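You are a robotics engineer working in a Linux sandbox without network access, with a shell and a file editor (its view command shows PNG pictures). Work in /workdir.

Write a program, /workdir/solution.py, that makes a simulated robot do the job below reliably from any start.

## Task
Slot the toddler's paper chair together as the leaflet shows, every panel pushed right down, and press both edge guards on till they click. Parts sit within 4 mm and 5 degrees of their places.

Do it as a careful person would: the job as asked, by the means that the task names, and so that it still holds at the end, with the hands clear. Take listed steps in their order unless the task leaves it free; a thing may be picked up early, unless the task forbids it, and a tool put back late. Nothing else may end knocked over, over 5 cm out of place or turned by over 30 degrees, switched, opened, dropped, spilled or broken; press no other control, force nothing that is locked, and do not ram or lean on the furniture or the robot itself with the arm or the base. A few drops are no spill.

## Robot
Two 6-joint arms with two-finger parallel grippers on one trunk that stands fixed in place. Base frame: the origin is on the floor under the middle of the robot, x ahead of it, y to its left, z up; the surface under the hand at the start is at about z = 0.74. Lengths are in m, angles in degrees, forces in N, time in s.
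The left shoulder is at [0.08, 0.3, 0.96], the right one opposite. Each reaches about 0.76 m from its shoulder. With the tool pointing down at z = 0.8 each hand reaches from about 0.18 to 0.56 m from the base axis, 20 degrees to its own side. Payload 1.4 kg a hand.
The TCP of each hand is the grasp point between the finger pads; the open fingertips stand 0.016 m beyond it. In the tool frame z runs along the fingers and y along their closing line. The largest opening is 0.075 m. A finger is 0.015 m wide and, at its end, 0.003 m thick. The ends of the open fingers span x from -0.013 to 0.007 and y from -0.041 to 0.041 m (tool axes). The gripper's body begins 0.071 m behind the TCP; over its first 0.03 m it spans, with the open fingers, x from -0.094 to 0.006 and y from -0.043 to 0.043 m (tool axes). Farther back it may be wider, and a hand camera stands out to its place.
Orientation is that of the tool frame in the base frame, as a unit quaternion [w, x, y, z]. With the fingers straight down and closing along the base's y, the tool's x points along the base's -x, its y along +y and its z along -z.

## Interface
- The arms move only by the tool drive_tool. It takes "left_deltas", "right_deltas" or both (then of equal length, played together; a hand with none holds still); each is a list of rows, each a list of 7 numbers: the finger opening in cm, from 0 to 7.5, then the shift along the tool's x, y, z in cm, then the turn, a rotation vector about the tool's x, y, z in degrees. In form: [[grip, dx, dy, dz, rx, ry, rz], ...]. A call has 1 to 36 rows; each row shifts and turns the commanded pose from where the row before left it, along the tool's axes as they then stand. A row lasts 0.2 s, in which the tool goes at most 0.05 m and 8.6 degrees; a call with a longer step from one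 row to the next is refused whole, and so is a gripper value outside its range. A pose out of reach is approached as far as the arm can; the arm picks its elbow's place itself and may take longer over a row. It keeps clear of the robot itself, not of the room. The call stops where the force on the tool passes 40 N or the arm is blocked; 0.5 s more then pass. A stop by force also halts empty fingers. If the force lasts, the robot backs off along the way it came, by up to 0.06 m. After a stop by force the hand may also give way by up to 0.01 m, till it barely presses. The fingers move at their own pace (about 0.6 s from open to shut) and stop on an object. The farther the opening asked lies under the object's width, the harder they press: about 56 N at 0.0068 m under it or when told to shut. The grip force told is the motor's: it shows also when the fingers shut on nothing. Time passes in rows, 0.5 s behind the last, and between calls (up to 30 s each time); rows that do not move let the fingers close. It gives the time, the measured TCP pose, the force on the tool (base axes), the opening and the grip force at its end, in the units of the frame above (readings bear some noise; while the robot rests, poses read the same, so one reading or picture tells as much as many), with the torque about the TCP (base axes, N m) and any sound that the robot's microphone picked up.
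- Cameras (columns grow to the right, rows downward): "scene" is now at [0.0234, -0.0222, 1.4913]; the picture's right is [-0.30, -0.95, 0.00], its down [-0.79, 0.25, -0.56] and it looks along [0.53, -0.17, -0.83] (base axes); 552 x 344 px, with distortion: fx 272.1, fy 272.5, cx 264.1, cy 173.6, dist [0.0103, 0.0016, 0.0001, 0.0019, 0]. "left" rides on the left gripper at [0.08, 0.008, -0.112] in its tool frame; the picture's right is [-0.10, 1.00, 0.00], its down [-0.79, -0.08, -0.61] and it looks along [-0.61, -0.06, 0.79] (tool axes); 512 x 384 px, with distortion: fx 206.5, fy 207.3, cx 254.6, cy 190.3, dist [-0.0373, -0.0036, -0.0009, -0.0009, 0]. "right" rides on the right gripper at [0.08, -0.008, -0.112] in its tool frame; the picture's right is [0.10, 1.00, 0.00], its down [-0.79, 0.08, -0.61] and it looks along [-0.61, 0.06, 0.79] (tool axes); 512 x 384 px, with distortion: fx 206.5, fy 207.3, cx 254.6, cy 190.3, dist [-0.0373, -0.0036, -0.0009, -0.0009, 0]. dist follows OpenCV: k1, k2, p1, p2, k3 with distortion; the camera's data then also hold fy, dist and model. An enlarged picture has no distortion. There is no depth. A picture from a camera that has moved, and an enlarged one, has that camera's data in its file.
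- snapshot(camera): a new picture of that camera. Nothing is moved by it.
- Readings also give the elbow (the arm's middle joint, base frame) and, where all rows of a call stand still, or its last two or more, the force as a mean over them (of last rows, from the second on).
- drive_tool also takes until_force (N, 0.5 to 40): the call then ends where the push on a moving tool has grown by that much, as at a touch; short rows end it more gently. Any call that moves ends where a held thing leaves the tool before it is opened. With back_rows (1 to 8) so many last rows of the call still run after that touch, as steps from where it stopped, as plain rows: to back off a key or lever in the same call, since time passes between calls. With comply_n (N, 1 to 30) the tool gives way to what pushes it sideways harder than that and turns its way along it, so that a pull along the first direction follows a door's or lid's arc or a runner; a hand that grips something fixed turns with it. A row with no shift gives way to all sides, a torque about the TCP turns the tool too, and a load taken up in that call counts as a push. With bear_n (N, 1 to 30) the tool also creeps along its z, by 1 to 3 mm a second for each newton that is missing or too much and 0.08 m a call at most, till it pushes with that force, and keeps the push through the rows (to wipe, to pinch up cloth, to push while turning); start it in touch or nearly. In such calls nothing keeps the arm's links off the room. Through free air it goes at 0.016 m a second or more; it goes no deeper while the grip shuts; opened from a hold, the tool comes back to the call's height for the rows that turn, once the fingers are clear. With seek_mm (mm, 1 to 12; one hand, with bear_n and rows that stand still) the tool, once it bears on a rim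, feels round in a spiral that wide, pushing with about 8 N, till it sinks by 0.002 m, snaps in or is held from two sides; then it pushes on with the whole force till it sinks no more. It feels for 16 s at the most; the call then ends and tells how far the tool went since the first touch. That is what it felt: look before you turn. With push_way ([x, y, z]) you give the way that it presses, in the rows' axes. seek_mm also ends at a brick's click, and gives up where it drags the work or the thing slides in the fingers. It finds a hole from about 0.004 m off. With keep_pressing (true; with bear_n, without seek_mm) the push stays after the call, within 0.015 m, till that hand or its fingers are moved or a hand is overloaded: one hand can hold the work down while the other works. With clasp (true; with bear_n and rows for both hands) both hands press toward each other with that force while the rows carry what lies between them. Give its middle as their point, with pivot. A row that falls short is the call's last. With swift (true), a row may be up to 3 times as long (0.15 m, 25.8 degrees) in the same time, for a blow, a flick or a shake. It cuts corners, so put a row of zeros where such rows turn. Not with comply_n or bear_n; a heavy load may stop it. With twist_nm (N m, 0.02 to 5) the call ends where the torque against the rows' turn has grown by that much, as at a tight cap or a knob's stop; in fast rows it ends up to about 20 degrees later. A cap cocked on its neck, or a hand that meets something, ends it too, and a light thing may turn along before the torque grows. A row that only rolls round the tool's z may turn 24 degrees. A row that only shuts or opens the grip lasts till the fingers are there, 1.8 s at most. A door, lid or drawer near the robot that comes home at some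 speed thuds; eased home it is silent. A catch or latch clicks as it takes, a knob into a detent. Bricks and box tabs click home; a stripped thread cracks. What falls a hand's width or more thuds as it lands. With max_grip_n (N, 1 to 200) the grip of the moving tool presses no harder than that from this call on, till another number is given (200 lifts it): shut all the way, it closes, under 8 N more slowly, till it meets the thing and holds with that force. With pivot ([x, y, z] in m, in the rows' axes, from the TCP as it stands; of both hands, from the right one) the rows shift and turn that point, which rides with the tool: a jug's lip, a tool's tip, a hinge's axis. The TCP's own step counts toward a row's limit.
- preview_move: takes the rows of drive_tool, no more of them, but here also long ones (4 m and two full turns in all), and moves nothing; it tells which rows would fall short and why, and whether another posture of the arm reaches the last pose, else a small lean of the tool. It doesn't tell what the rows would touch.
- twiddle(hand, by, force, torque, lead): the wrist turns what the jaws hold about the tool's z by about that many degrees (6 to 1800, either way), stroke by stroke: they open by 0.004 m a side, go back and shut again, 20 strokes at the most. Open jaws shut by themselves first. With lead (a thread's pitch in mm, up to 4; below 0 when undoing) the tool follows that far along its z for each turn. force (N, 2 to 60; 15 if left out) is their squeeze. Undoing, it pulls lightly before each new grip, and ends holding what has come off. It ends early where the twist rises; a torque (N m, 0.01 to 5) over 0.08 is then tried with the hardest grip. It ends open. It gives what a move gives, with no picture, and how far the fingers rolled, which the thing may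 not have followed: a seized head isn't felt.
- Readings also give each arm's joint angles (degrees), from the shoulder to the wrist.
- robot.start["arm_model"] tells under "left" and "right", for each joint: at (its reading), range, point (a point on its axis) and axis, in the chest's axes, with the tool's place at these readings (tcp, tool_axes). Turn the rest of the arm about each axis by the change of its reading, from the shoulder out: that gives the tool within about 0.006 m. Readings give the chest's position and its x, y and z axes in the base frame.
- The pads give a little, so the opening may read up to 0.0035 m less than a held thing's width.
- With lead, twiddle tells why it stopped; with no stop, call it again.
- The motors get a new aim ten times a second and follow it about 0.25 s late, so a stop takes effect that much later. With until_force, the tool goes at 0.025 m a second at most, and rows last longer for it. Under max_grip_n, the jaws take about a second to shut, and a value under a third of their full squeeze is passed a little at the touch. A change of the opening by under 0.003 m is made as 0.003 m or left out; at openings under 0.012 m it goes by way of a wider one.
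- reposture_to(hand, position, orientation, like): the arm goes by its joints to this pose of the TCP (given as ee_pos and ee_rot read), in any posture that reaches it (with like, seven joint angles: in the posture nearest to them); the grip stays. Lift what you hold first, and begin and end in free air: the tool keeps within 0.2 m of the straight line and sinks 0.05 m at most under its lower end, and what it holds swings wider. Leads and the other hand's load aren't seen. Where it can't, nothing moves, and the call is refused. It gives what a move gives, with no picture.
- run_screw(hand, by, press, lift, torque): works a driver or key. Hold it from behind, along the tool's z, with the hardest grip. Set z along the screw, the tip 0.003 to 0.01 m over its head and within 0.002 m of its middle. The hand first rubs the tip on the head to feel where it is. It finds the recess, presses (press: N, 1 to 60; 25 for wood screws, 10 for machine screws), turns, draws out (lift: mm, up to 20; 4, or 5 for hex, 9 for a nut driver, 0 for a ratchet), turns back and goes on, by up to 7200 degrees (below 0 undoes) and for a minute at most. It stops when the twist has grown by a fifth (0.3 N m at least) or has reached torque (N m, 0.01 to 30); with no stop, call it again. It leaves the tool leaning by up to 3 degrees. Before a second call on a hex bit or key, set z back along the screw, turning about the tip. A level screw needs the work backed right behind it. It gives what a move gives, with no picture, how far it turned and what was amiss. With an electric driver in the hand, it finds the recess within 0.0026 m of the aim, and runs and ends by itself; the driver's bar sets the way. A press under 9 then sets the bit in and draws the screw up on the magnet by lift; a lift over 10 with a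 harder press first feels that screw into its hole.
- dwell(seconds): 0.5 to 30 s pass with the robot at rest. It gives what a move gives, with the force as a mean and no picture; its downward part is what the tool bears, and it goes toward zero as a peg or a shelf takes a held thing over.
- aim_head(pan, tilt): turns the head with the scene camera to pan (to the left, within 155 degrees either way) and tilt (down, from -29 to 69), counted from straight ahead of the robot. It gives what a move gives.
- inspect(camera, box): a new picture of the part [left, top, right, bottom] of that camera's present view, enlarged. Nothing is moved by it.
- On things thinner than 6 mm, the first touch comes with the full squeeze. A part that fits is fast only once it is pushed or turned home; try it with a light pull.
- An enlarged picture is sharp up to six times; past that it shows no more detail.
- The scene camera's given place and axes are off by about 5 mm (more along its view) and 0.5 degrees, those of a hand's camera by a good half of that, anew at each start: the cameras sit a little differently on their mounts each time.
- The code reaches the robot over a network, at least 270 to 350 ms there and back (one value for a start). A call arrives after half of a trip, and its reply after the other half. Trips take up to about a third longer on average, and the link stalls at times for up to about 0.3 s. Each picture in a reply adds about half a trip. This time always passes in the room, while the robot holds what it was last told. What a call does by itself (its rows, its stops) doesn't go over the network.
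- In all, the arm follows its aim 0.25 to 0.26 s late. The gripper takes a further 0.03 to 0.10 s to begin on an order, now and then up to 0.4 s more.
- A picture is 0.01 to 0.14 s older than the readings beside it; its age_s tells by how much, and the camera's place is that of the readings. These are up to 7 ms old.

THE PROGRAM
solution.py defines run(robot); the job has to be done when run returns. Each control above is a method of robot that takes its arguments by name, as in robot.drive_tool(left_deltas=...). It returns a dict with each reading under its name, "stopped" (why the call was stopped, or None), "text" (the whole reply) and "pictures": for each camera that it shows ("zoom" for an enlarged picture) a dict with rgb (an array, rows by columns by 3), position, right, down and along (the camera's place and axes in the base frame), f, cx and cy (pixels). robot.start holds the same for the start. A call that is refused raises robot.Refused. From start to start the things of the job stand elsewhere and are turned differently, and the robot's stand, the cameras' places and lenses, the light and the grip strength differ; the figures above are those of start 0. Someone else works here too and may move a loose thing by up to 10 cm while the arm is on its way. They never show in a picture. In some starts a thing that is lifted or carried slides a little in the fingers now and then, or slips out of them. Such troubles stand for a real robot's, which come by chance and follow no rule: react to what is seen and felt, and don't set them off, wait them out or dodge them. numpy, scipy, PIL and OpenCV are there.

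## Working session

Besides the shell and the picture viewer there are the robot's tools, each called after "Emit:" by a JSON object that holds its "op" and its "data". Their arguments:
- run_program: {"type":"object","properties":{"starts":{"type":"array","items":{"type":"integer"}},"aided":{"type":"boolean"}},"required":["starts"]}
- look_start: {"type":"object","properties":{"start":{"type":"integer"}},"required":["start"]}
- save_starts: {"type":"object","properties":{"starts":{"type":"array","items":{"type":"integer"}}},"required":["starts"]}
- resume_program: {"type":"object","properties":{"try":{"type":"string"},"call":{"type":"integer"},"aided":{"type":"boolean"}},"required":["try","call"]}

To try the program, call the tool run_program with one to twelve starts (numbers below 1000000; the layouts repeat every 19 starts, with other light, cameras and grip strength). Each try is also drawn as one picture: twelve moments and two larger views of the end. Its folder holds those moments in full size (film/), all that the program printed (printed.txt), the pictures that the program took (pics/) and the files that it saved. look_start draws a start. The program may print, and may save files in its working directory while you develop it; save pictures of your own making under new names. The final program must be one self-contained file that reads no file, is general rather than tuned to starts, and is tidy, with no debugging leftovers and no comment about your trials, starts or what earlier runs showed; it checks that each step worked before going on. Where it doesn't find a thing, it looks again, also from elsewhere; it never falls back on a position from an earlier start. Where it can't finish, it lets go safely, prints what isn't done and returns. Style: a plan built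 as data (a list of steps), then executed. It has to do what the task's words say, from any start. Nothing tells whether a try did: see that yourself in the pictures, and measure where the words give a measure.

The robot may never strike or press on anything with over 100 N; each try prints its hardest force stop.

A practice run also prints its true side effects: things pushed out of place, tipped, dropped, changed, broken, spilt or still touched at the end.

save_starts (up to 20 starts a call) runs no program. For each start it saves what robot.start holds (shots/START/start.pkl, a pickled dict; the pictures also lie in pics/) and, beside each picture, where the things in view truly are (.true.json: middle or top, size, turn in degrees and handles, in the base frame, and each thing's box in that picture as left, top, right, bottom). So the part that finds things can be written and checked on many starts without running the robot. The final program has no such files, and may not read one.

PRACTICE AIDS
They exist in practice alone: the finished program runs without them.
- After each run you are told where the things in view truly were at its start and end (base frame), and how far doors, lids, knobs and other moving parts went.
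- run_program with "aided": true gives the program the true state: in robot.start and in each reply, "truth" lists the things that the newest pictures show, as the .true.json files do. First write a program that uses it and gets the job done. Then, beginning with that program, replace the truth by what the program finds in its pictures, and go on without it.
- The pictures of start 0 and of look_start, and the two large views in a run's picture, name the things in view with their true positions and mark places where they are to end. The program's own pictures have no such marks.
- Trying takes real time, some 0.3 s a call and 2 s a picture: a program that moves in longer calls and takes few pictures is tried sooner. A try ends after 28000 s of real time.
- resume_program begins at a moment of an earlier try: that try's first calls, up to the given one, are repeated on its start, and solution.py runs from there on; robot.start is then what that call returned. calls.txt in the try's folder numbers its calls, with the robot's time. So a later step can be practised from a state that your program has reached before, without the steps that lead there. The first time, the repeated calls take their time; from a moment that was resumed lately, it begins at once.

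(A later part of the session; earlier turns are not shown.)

View /workdir/pics/m.png

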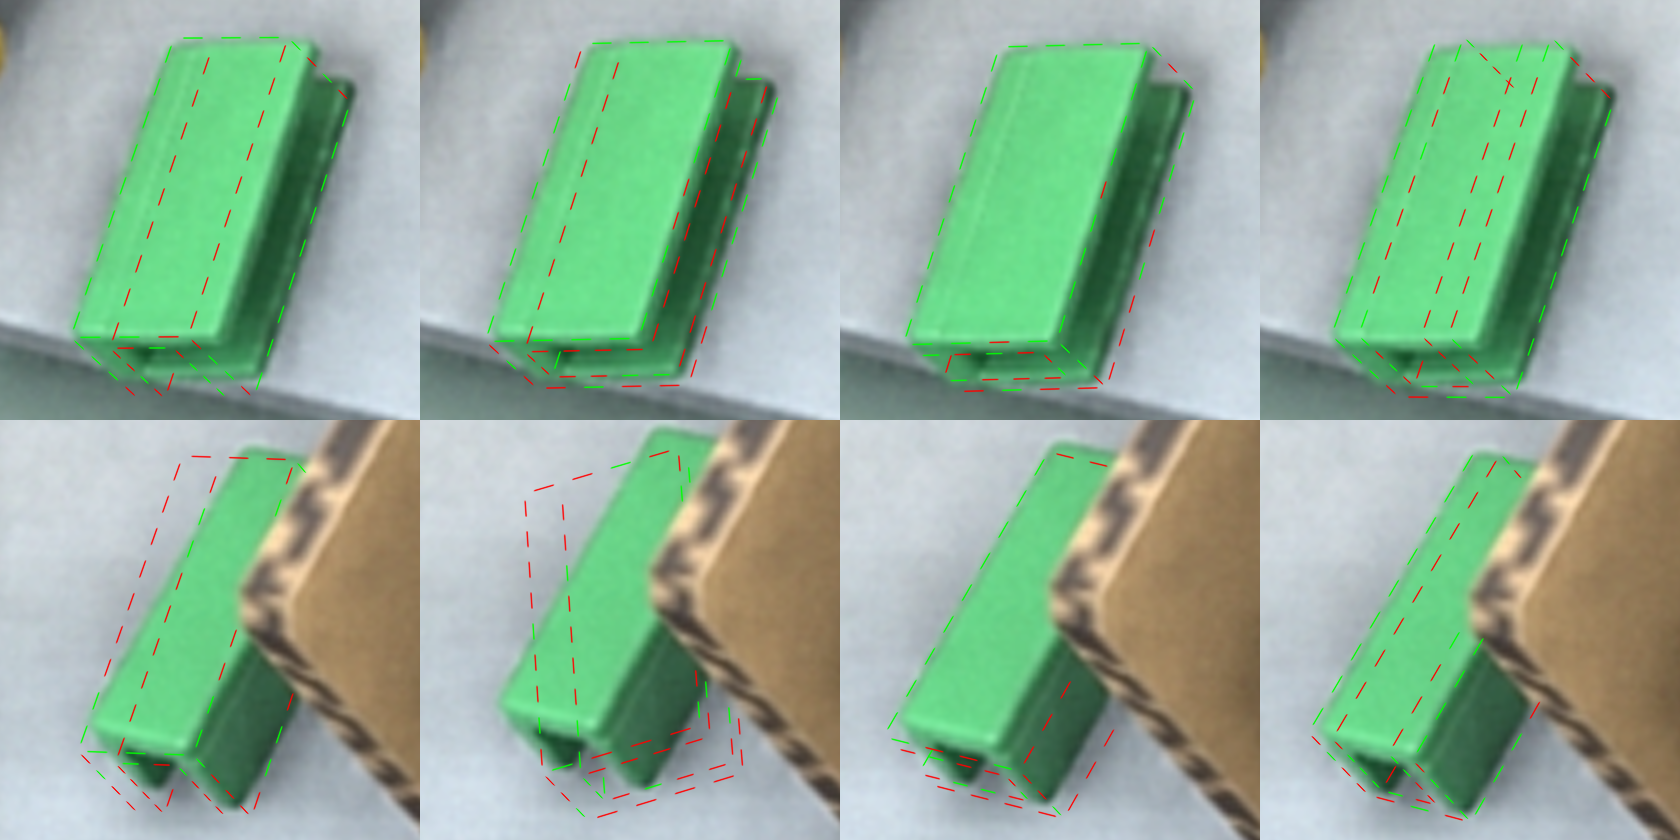

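```bash
cd /workdir; ls; wc -l dev/src/*.py
```

```text
dev
pics
runs
shots
solution.py
start0
   71 dev/src/10_base.py
  126 dev/src/20_shapes.py
  314 dev/src/30_vision.py
  150 dev/src/40_arm.py
  264 dev/src/50_hand.py
  212 dev/src/60_cell.py
  254 dev/src/70_panels.py
  106 dev/src/75_slats.py
  200 dev/src/80_guards.py
   86 dev/src/85_frame.py
   41 dev/src/90_run.py
 1824 total
```

```bash
cd /workdir/dev; cat src/10_base.py src/20_shapes.py
```

```text
"""Slots the toddler's paper chair together and presses its two edge guards on.

Every part is found by fitting its outline to pictures of the head and hand cameras.
The same fit tells where a hand and what it holds truly are, and steers them.
"""
import collections
import itertools

import cv2
import numpy as np
from scipy.spatial.transform import Rotation

cv2.setNumThreads(1)

MM = 0.001
DEG = np.pi / 180
X, Y, Z = np.eye(3)


# ---------------------------------------------------------------- poses

def pose(turn=None, at=None):
    """A 4 x 4 pose from a rotation (matrix or vector) and a position."""
    T = np.eye(4)
    if turn is not None:
        turn = np.asarray(turn, float)
        T[:3, :3] = turn if turn.ndim == 2 else cv2.Rodrigues(turn)[0]
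    if at is not None:
        T[:3, 3] = at
    return T


def shift(at):
    return pose(None, at)


def inverse(T):
    return pose(T[:3, :3].T, -T[:3, :3].T @ T[:3, 3])


def apply(T, points):
    return np.asarray(points) @ T[:3, :3].T + T[:3, 3]


def turn_of(T):
    return Rotation.from_matrix(T[:3, :3]).as_rotvec()


def twist(A, B):
    """Shift and turn that lead from pose A to pose B, in the axes of A."""
    D = inverse(A) @ B
    return np.r_[D[:3, 3], turn_of(D)]


def moved(T, step):
    return T @ pose(step[3:], step[:3])


def heading(T):
    return np.arctan2(T[1, 0], T[0, 0])


def unit(v):
    return v / np.maximum(np.linalg.norm(v, axis=-1, keepdims=True), 1e-12)


def spread(shift_mm, turn_deg):
    """Standard deviations of a pose, each given once or per axis."""
    return np.r_[np.broadcast_to(shift_mm, 3) * MM, np.broadcast_to(turn_deg, 3) * DEG]


# ---------------------------------------------------------------- shapes (given in mm)

class Shape:
    """Solid boxes, and short pieces of the edges that a camera may see."""

    def __init__(self, boxes, edges=(), piece=9.0):
        self.boxes = np.array(boxes, float).reshape(-1, 3, 2).transpose(0, 2, 1) * MM
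        self.hull = np.array([self.boxes[:, 0].min(0), self.boxes[:, 1].max(0)])
        self.corners = np.array(list(itertools.product(*self.hull.T)))
        random, sizes = np.random.default_rng(0), self.boxes[:, 1] - self.boxes[:, 0]
        which = random.choice(len(sizes), 48, p=sizes.prod(1) / sizes.prod(1).sum())
        self.inside = self.boxes[which, 0] + sizes[which] * random.uniform(0.1, 0.9, (48, 3))
        lines = [np.linspace(a, b, int((b - a) / 0.018) + 2) for a, b in self.hull.T + [2 * MM, -2 * MM]]
        self.balls = np.array([(*p, 2 * MM) for p in itertools.product(*lines)
                               if any(v in (line[0], line[-1]) for v, line in zip(p, lines))])
        pieces = []
        for a, b, face1, face2 in edges:
            count = max(1, round(np.linalg.norm(b - a) / piece))
            pieces += [(a + (b - a) * (k + 0.5) / count, 0.42 * (b - a) / count, face1, face2) for k in range(count)]
        pieces = np.array(pieces, float).reshape(-1, 4, 3)
        self.middle, self.half, self.faces = pieces[:, 0] * MM, pieces[:, 1] * MM, pieces[:, 2:]


def slotted(x0, x1, z, slots=()):
    """The corners of a level rim; each slot is (middle, width, height of its end)."""
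    rim = [(x0, z)]
    for x, width, end in slots:
        rim += [(x - width / 2, z), (x - width / 2, end), (x + width / 2, end), (x + width / 2, z)]
    return rim + [(x1, z)]


def board(top, bottom, middle=0.0, axes=(X, Y, Z), thick=6.0, chamfer=3.0, rims=None):
    """Boxes and edges of a board cut along two rims; rims limits its edges to a range of heights."""
    along, across, up = axes
    boxes, edges, outline = [], [], []
    cuts = sorted({x for x, _ in top + bottom})
    for a, b in zip(cuts, cuts[1:]):
        low, high = ([z for x, z in rim if x <= a][-1] for rim in (bottom, top))
        ends = [along * a + across * (middle - thick / 2) + up * low, along * b + across * (middle + thick / 2) + up * high]
        boxes.append(np.sort(ends, axis=0).T)
    corners = np.array(top + bottom[::-1], float)
    for before, corner, after in zip(np.roll(corners, 1, 0), corners, np.roll(corners, -1, 0)):
        into, out = unit(corner - before), unit(after - corner)
        convex = into[0] * out[1] < into[1] * out[0]
        outline += [corner - chamfer * into, corner + chamfer * out] if convex and chamfer else [corner]
    points = np.array(outline) @ [along, up] + across * middle
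    ways = unit(np.roll(outline, -1, 0) - outline)
    normals = np.c_[-ways[:, 1], ways[:, 0]] @ [along, up]
    side = across * thick / 2
    for k, (a, b) in enumerate(zip(points, np.roll(points, -1, 0))):
        if rims and max(a @ up, b @ up) > rims:
            continue
        edges.append((a - side, a + side, normals[k - 1], normals[k]))
        if np.linalg.norm(b - a) > 4.5:
            edges += [(a + s * side, b + s * side, normals[k], s * across) for s in (-1, 1)]
    return boxes, edges


def block(x, y, z):
    return board(slotted(*x, z[1]), slotted(*x, z[0]), sum(y) / 2, thick=y[1] - y[0], chamfer=0)


def joined(*pieces, **options):
    return Shape([b for boxes, _ in pieces for b in boxes], [e for _, edges in pieces for e in edges], **options)


SEAT = 154.0
SIDE_Y = 120.0
BAR_X = (-108.5, 41.5)
RIB_Y = (-60.0, 0.0, 60.0)
CHANNEL_X = (-108.5, -58.5, -8.5, 41.5)
SLAT_X = (83.5, 105.5, 127.5)
SLAT_FOOT = (186.0, 240.0, 294.0)
POST_TOP = 344.0
PLATE = 9.0


def frame_shape():
    notch = SEAT - 25
    top = slotted(-148.5, 69.5, SEAT, [(-129.5, 8, notch), (BAR_X[0], 8, SEAT - 45), (-83.5, 16, notch),
                                       (-33.5, 16, notch), (16.5, 16, notch), (BAR_X[1], 8, SEAT - 45),
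                                       (62.5, 8, notch)])
    for x0, x1, z, x, foot in zip((69.5, 92.5, 114.5), (92.5, 114.5, 148.5), (214, 268, POST_TOP), SLAT_X, SLAT_FOOT):
        top += slotted(x0, x1, z, [(x, 8, foot)])
    sides = [board(top, slotted(-148.5, 148.5, 0), y) for y in (-SIDE_Y, SIDE_Y)]
    back = board(slotted(-117, 117, BACK_TOP), slotted(-117, 117, 0), BACK_X, (Y, X, Z), chamfer=0)
    return joined(*sides, back)


def channel_shape():
    foot = slotted(-146, 146, -26.5, [(x, 8, -4.5) for x in range(-120, 121, 60)])
    legs = [board(slotted(-146, 146, 26.5), foot, y, rims=20) for y in (-21, 21)]
    top = block((-146, 146), (-24, 24), (20.5, 26.5))
    upper = [e for e in top[1] if min(e[0][2], e[1][2]) > 26]
    ends = [(np.array([x, y, -23.5]), np.array([x, y, 26.5]), np.sign(x) * X, np.sign(abs(y) - 21) * np.sign(y) * Y)
            for x in (-146, 146) for y in (-24, -18, 18, 24)]
    return joined(*legs, (top[0], upper + ends))


def guard_shape():
    return joined(board(slotted(-6.5, 6.5, 8.5), slotted(-6.5, 6.5, -8.5, [(0, 7, 5.5)]), 0, (Y, X, Z), 36, 0), piece=4.0)


BACK_X, BACK_TOP = 143.5, 260.0
FRAME = frame_shape()
BAR = joined(board(slotted(-146, 146, 45, [(x, 8, 10) for x in RIB_Y]),
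                   slotted(-146, 146, -45, [(x, 8, 0) for x in (-SIDE_Y, SIDE_Y)])))
RIB = joined(board(slotted(-108, 108, 35, [(-96, 8, 10), (-50, 16, 10), (0, 16, 10), (50, 16, 10), (96, 8, 10)]),
                   slotted(-108, 108, -35, [(x, 8, 0) for x in (-75, 75)])))
SLAT = joined(board(slotted(-146, 146, 26), slotted(-146, 146, -26, [(x, 8, -10) for x in (-SIDE_Y, SIDE_Y)])))
CHANNEL = channel_shape()
GUARD = guard_shape()
STAND = joined(block((-155, 155), (-140, 140), (0, PLATE)),
               *(block((x - 8, x + 8), (-135, 135), (PLATE, 25)) for x in (-12, 84)))


class Body:
    """A thing at a pose; on is the body that it is slotted into, or the hand that holds it."""

    def __init__(self, name, shape, T, colour="brown", on=None):
        self.name, self.shape, self.T, self.colour, self.on = name, shape, T, colour, on

    def corners(self):
        return apply(self.T, self.shape.corners)
```

```bash
cd /workdir/dev; cat src/30_vision.py
```

```text
# ---------------------------------------------------------------- fitting outlines to pictures

DIRECTIONS = 12
COLOURS = {  # log red / green, log green / blue, and how far each may be off
    "brown": (0.17, 0.28, 0.11, 0.14), "red": (0.58, 0.62, 0.22, 0.3), "yellow": (0.2, 1.0, 0.18, 0.35),
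    "green": (-0.5, 0.37, 0.2, 0.2), "grey": (0.0, -0.03, 0.07, 0.1), "table": (-0.12, 0.07, 0.08, 0.1)}


def camera_pose(picture):
    axes = np.array([picture["right"], picture["down"], picture["along"]]).T
    return pose(Rotation.from_matrix(axes).as_matrix(), picture["position"])


class View:
    """An undistorted picture, its camera's pose and the bodies that may hide something in it."""

    def __init__(self, picture, T, covers=()):
        self.T, self.covers = T, list(covers)
        self.f, self.centre = picture["f"], np.array([picture["cx"], picture["cy"]])
        self.rgb = picture["rgb"]
        if "dist" in picture:
            lens = np.array([[self.f, 0, picture["cx"]], [0, picture["fy"], picture["cy"]], [0, 0, 1]])
            even = lens.copy()
            even[1, 1] = self.f
            self.rgb = cv2.undistort(self.rgb, lens, np.array(picture["dist"]), None, even)
        self.size = np.array(self.rgb.shape[1::-1])
        self.tones = cv2.GaussianBlur(np.log(self.rgb.astype(np.float32) + 12), (0, 0), 0.8)
        self.maps = {}

    def project(self, points):
        local = (points - self.T[:3, 3]) @ self.T[:3, :3]
        return self.f * local[..., :2] / np.maximum(local[..., 2:], 0.01) + self.centre

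    def on_level(self, pixels, z):
        rays = np.c_[(np.reshape(pixels, (-1, 2)) - self.centre) / self.f, np.ones(np.size(pixels) // 2)] @ self.T[:3, :3].T
        return self.T[:3, 3] + rays * (z - self.T[2, 3]) / rays[:, 2:]

    def box_round(self, points, most):
        """The part of the picture that shows these points, enlarged at most so many times."""
        pixels = self.project(points)
        half = self.size / 2 * np.clip(((np.ptp(pixels, axis=0) + 12) / self.size).max(), 1 / most, 1)
        middle = ((pixels.max(0) + pixels.min(0)) / 2).clip(half, self.size - half)
        return np.r_[middle - half, middle + half].astype(int).tolist()

    def holds(self, pixels, margin=3):
        return ((pixels > margin) & (pixels < self.size - 1 - margin)).all(-1)

    def colour_map(self, colour):
        if colour not in self.maps:
            warm, pale, warm_off, pale_off = COLOURS[colour]
            r, g, b = cv2.split(self.tones)
            self.maps[colour] = np.exp(-0.5 * (((r - g - warm) / warm_off) ** 2 + ((g - b - pale) / pale_off) ** 2) ** 2)
        return self.maps[colour]

    def at(self, layer, points):
        pixels = np.clip(self.project(points) + 0.5, 0, self.size - 1).astype(int)
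        return layer[pixels[..., 1], pixels[..., 0]]

    def colour_at(self, colour, points):
        return self.at(self.colour_map(colour), points)

    def edge_maps(self, blur):
        """For each direction, how strongly the picture shows an edge that runs that way."""
        if 0 not in self.maps:
            gx, gy = (cv2.Sobel(self.tones, cv2.CV_32F, *d, scale=1 / 8) for d in ((1, 0), (0, 1)))
            layers = []
            for angle in np.arange(DIRECTIONS) * np.pi / DIRECTIONS:
                c, s = np.cos(angle), np.sin(angle)
                line = cv2.warpAffine(np.outer(np.arange(9) == 4, np.ones(9)).astype(np.float32),
                                      cv2.getRotationMatrix2D((4, 4), -angle / DEG, 1), (9, 9))
                step = cv2.filter2D(cv2.addWeighted(gy, c, gx, -s, 0), -1, line / line.sum())
                step = np.sqrt(cv2.transform(step * step, np.ones((1, 3))))
                layers.append(step * step / (step * step + 0.04 ** 2))
            layers = np.array(layers)
            self.maps[0] = layers - 0.7 * layers.mean(0)
        if blur not in self.maps:
            self.maps[blur] = np.array([np.pad(cv2.GaussianBlur(m, (0, 0), blur)[1:-1, 1:-1], 1) for m in self.maps[0]])
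        return self.maps[blur]

    def profiles(self, pixels, halves, reach):
        """Edge strength across each piece of edge, in half pixels from -reach to reach."""
        normals = unit(halves) @ [[0, 1], [-1, 0]]
        steps = np.arange(-reach - 1.5, reach + 1.6, 0.5)
        grid = (pixels[:, None, None] + normals[:, None, None] * steps[:, None, None]
                + halves[:, None, None] * np.linspace(-1, 1, 7)[:, None])
        grid = grid.reshape(len(pixels), -1, 2).astype(np.float32)
        strips = cv2.remap(self.tones, grid, None, cv2.INTER_LINEAR, borderMode=cv2.BORDER_REPLICATE)
        strips = strips.reshape(len(pixels), len(steps), 7, 3)
        tone = np.concatenate([strips.mean(2), 1.5 * strips[..., 0].std(2)[..., None]], axis=2)
        return normals, np.linalg.norm(tone[:, 4:] - tone[:, :-4], axis=2) / 2


class Freedom:
    """Bodies and cameras that may have moved together, about a pivot pose, by about sigma."""

    def __init__(self, members, pivot, sigma):
        self.members, self.pivot, self.sigma = list(members), pose(turn_of(pivot), pivot[:3, 3]), sigma
        self.gone, self.home = np.zeros(6), self.pivot

    def move_to(self, pivot):
        self.move(twist(self.pivot, pivot))
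        self.gone = twist(self.home, self.pivot)

    def move(self, step):
        motion = moved(self.pivot, step) @ inverse(self.pivot)
        for member in self.members:
            member.T = motion @ member.T
        self.pivot = moved(self.pivot, step)
        self.gone += step

    def sign(self, body, view):
        return (body in self.members) - (view in self.members)


def hidden(points, eye, bodies):
    """Which points have a box of one of the bodies between them and the eye."""
    result = np.zeros(len(points), bool)

    def crosses(start, ray, length, boxes):
        near, far = np.full((len(start), len(boxes)), 4 * MM), length[:, None]
        for k in range(3):
            a, b = ((boxes[:, end, k] - start[:, k, None]) / ray[:, k, None] for end in (0, 1))
            near, far = np.maximum(near, np.minimum(a, b)), np.minimum(far, np.maximum(a, b))
        return (near < far).any(1)

    for body in bodies:
        local = inverse(body.T)
        start = apply(local, points)
        ray = apply(local, eye) - start
        length = np.linalg.norm(ray, axis=1)
        ray = ray / length[:, None] + 1e-9
        near = np.flatnonzero(~result & crosses(start, ray, length, body.shape.hull[None]))
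        result[near] = crosses(start[near], ray[near], length[near], body.shape.boxes + [[0.2 * MM], [-0.2 * MM]])
    return result


def seen_edges(view, body, bodies, margin=3):
    """Indices of the body's pieces of edge that the view should show."""
    shape, eye = body.shape, view.T[:3, 3]
    points = apply(body.T, shape.middle)
    pixels = view.project(points)
    toward = unit(apply(inverse(body.T), eye) - shape.middle)
    facing = (shape.faces * toward[:, None]).sum(2).max(1) > 0.02
    ahead = (points - eye) @ view.T[:3, 2] > 0.03
    long = np.linalg.norm(view.project(apply(body.T, shape.middle + shape.half)) - pixels, axis=1) > 0.7
    index = np.flatnonzero(facing & ahead & long & view.holds(pixels, margin))
    return index[~hidden(points[index], eye, list(bodies) + view.covers)]


def edge_score(view, points, angles, blur):
    """Mean edge strength under candidate sets of points (candidates, points, 3)."""
    pixels = np.clip(view.project(points) + 0.5, 0, view.size - 1).astype(int)
    layer = np.round(angles * DIRECTIONS / np.pi).astype(int) % DIRECTIONS
    return view.edge_maps(blur)[layer, pixels[..., 1], pixels[..., 0]].mean(-1)


def search(freedom, views, bodies, others=(), tries=1500):
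    """Moves one freedom to where its edges best meet those of the pictures, within about 3 sigma."""
    random = np.random.default_rng(0)
    groups = []
    for view in views:
        parts = [(freedom.sign(b, view), b, seen_edges(view, b, [*bodies, *others]))
                 for b in bodies if freedom.sign(b, view)]
        if sum(len(index) for *_, index in parts) < 12:
            continue
        points = np.vstack([apply(b.T, b.shape.middle[index]) for _, b, index in parts])
        tips = np.vstack([apply(b.T, (b.shape.middle + b.shape.half)[index]) for _, b, index in parts])
        way = view.project(tips) - view.project(points)
        angles = np.arctan2(way[:, 1], way[:, 0]) % np.pi
        alike = np.cos(2 * (angles[:, None] - angles[None, ::4])) > 0.8
        rarity = 1 / np.sqrt(1 + alike.sum(1))
        pick = random.choice(len(points), min(220, len(points)), replace=False, p=rarity / rarity.sum())
        groups.append((view, parts[0][0], apply(inverse(freedom.pivot), points[pick]), angles[pick]))
    if not groups:
        return

    def score(steps, blur):
        turns = Rotation.from_rotvec(steps[:, 3:]).as_matrix()
        total = -0.004 * (((steps + freedom.gone) / freedom.sigma) ** 2).sum(1)
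        for view, sign, points, angles in groups:
            if sign > 0:
                points = points @ turns.transpose(0, 2, 1) + steps[:, None, :3]
            else:
                points = (points - steps[:, None, :3]) @ turns
            total += edge_score(view, apply(freedom.pivot, points), angles, blur) * min(1, len(angles) / 120)
        return total

    steps = random.normal(size=(tries, 6)) * freedom.sigma - freedom.gone
    steps[0] = 0
    for blur, keep, scatter in ((4, 60, 0.4), (4, 40, 0.25), (2, 25, 0.15), (2, 15, 0.08), (1, 8, 0.04)):
        best = steps[np.argsort(-score(steps, blur))[:keep]]
        children = best[random.integers(keep, size=tries // 3)]
        mixed = (best[random.integers(keep, size=len(children))] - best[random.integers(keep, size=len(children))])
        steps = np.vstack([best, children + random.normal(size=children.shape) * freedom.sigma * scatter * 0.5
                           + mixed * random.random((len(children), 1)) * 0.6])
    freedom.move(steps[score(steps, 1).argmax()])


def refine(freedoms, views, bodies, others=(), reaches=(5, 4, 3, 2, 2, 2)):
    """Least squares on the nearest edges. Returns the freedoms' covariances."""
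    sigma = np.concatenate([f.sigma for f in freedoms])
    everything = [*bodies, *others]
    for k, reach in enumerate(reaches):
        if k in (0, 3):
            seen = [(view, body, seen_edges(view, body, everything)) for view in views for body in bodies
                    if any(f.sign(body, view) for f in freedoms)]
        normal = np.diag(sigma ** -2.0)
        right = -np.concatenate([f.gone for f in freedoms]) / sigma ** 2
        for view, body, index in seen:
            if not len(index):
                continue
            points, normals, offsets, weights = edge_offsets(view, body, index, reach)
            local = (points - view.T[:3, 3]) @ view.T[:3, :3]
            slope = np.c_[normals, -(normals * local[:, :2]).sum(1) / local[:, 2]] * view.f / local[:, 2:]
            slope = slope @ view.T[:3, :3].T
            rows = np.hstack([f.sign(body, view) * np.hstack([slope @ f.pivot[:3, :3], np.cross(
                points - f.pivot[:3, 3], slope) @ f.pivot[:3, :3]]) for f in freedoms])
            weights = weights / (1 + (offsets / (0.35 * reach)) ** 2) / 1.2 ** 2
            normal += rows.T @ (rows * weights[:, None])
            right += rows.T @ (offsets * weights)
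        step = np.linalg.solve(normal, right)
        for k, freedom in enumerate(freedoms):
            freedom.move(step[6 * k:6 * k + 6])
    return np.sqrt(np.diag(np.linalg.inv(normal))).reshape(-1, 6)


def edge_offsets(view, body, index, reach):
    """For pieces of edge: where they are, their normals in the picture, how far off the picture's edge is, its weight."""
    points = apply(body.T, body.shape.middle[index])
    pixels = view.project(points)
    halves = view.project(apply(body.T, (body.shape.middle + body.shape.half)[index])) - pixels
    normals, strength = view.profiles(pixels, halves, reach)
    before, here, after = strength[:, :-2], strength[:, 1:-1], strength[:, 2:]
    steps = np.arange(-reach, reach + 0.1, 0.5)
    clear = here ** 2 / (here ** 2 + 0.04 ** 2) * ((here > before) & (here >= after) & (here > 0.015))
    rows, best = np.arange(len(index)), (clear * np.sqrt(here) * np.exp(-(steps / reach) ** 2)).argmax(1)
    before, here, after = before[rows, best], here[rows, best], after[rows, best]
    offsets = steps[best] + 0.25 * (after - before) / np.maximum(2 * here - before - after, 1e-6) * (clear[rows, best] > 0)
    return points, normals, offsets, clear[rows, best]


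def agreement(views, bodies, others):
    """The share of the bodies' visible edges that the pictures show in their place, and their number."""
    hits = []
    for view, body in itertools.product(views, bodies):
        index = seen_edges(view, body, [body, *(b for b in others if b is not body)])
        if len(index):
            _, _, offsets, weights = edge_offsets(view, body, index, 3)
            hits += list((abs(offsets) < 1.1) & (weights > 0.25))
    return (np.mean(hits) if hits else 0.0), len(hits)


def match(freedom, views, bodies, others, widths, enough):
    """Fits one freedom, searching ever more widely till enough of the edges agree. Returns their share.

    A wider search has to do clearly better to be believed.
    """
    best, sigma = None, freedom.sigma
    for width in widths:
        freedom.move_to(freedom.home)
        freedom.sigma = sigma * width
        if width >= 1:
            search(freedom, views, bodies, others, int(1500 * width))
        refine([freedom], views, bodies, others, (3, 2, 2))
        share, count = agreement(views, bodies, [*bodies, *others])
        if best is None or share > best[0] + 0.05 + 3 / max(count, 1):
            best = share, freedom.pivot, freedom.sigma
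        if best[0] >= enough:
            break
    freedom.move_to(best[1])
    freedom.sigma = best[2]
    return best[0]


def sweep(view, bodies, xs, ys, yaws, others=(), count=4, plain=None):
    """The best distinct poses of the first body, with the rest riding on it, among upright ones on a grid.

    plain gives points on it that should all look equally bright.
    """
    home = [b.T for b in bodies]
    rides = [inverse(home[0]) @ T for T in home]
    places = np.array(list(itertools.product(xs, ys, [home[0][2, 3]])))
    middle = places.mean(0)
    random, scores = np.random.default_rng(0), []
    for yaw in yaws:
        for body, ride in zip(bodies, rides):
            body.T = pose(Z * yaw, middle) @ ride
        seen = [(b, seen_edges(view, b, bodies, margin=-1000)) for b in bodies]
        points = np.vstack([apply(b.T, b.shape.middle[index]) for b, index in seen])
        way = view.project(np.vstack([apply(b.T, (b.shape.middle + b.shape.half)[index]) for b, index in seen]))
        way -= view.project(points)
        pick = random.permutation(len(points))[:160]
        offsets = (places - middle)[:, None]
        colour = np.mean([view.colour_at(b.colour, apply(b.T, b.shape.inside[:max(8, 48 // len(bodies))]) + offsets).mean(1)
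                          for b in bodies], axis=0)
        score, likely = 0.3 * colour, colour > 0.5 * colour.max()
        score[likely] += edge_score(view, points[pick] + offsets[likely], np.arctan2(*way[pick].T[::-1]), 2)
        if plain is not None:
            score[likely] -= view.at(view.tones[..., 1], apply(bodies[0].T, plain) + offsets[likely]).std(1)
        scores.append(score)
    for body, T in zip(bodies, home):
        body.T = T
    found = []
    for k in np.argsort(-np.ravel(scores))[:4000]:
        T = pose(Z * yaws[k // len(places)], places[k % len(places)])
        inside = apply(T, bodies[0].shape.inside)[None]
        distinct = all((abs(twist(T, other)[[0, 1, 5]]) > [0.06, 0.018, 0.15]).any() for other in found)
        if distinct and clearance(inside, np.zeros(inside.shape[1]), others)[0] > 0:
            found.append(T)
            if len(found) == count:
                break
    return found
```

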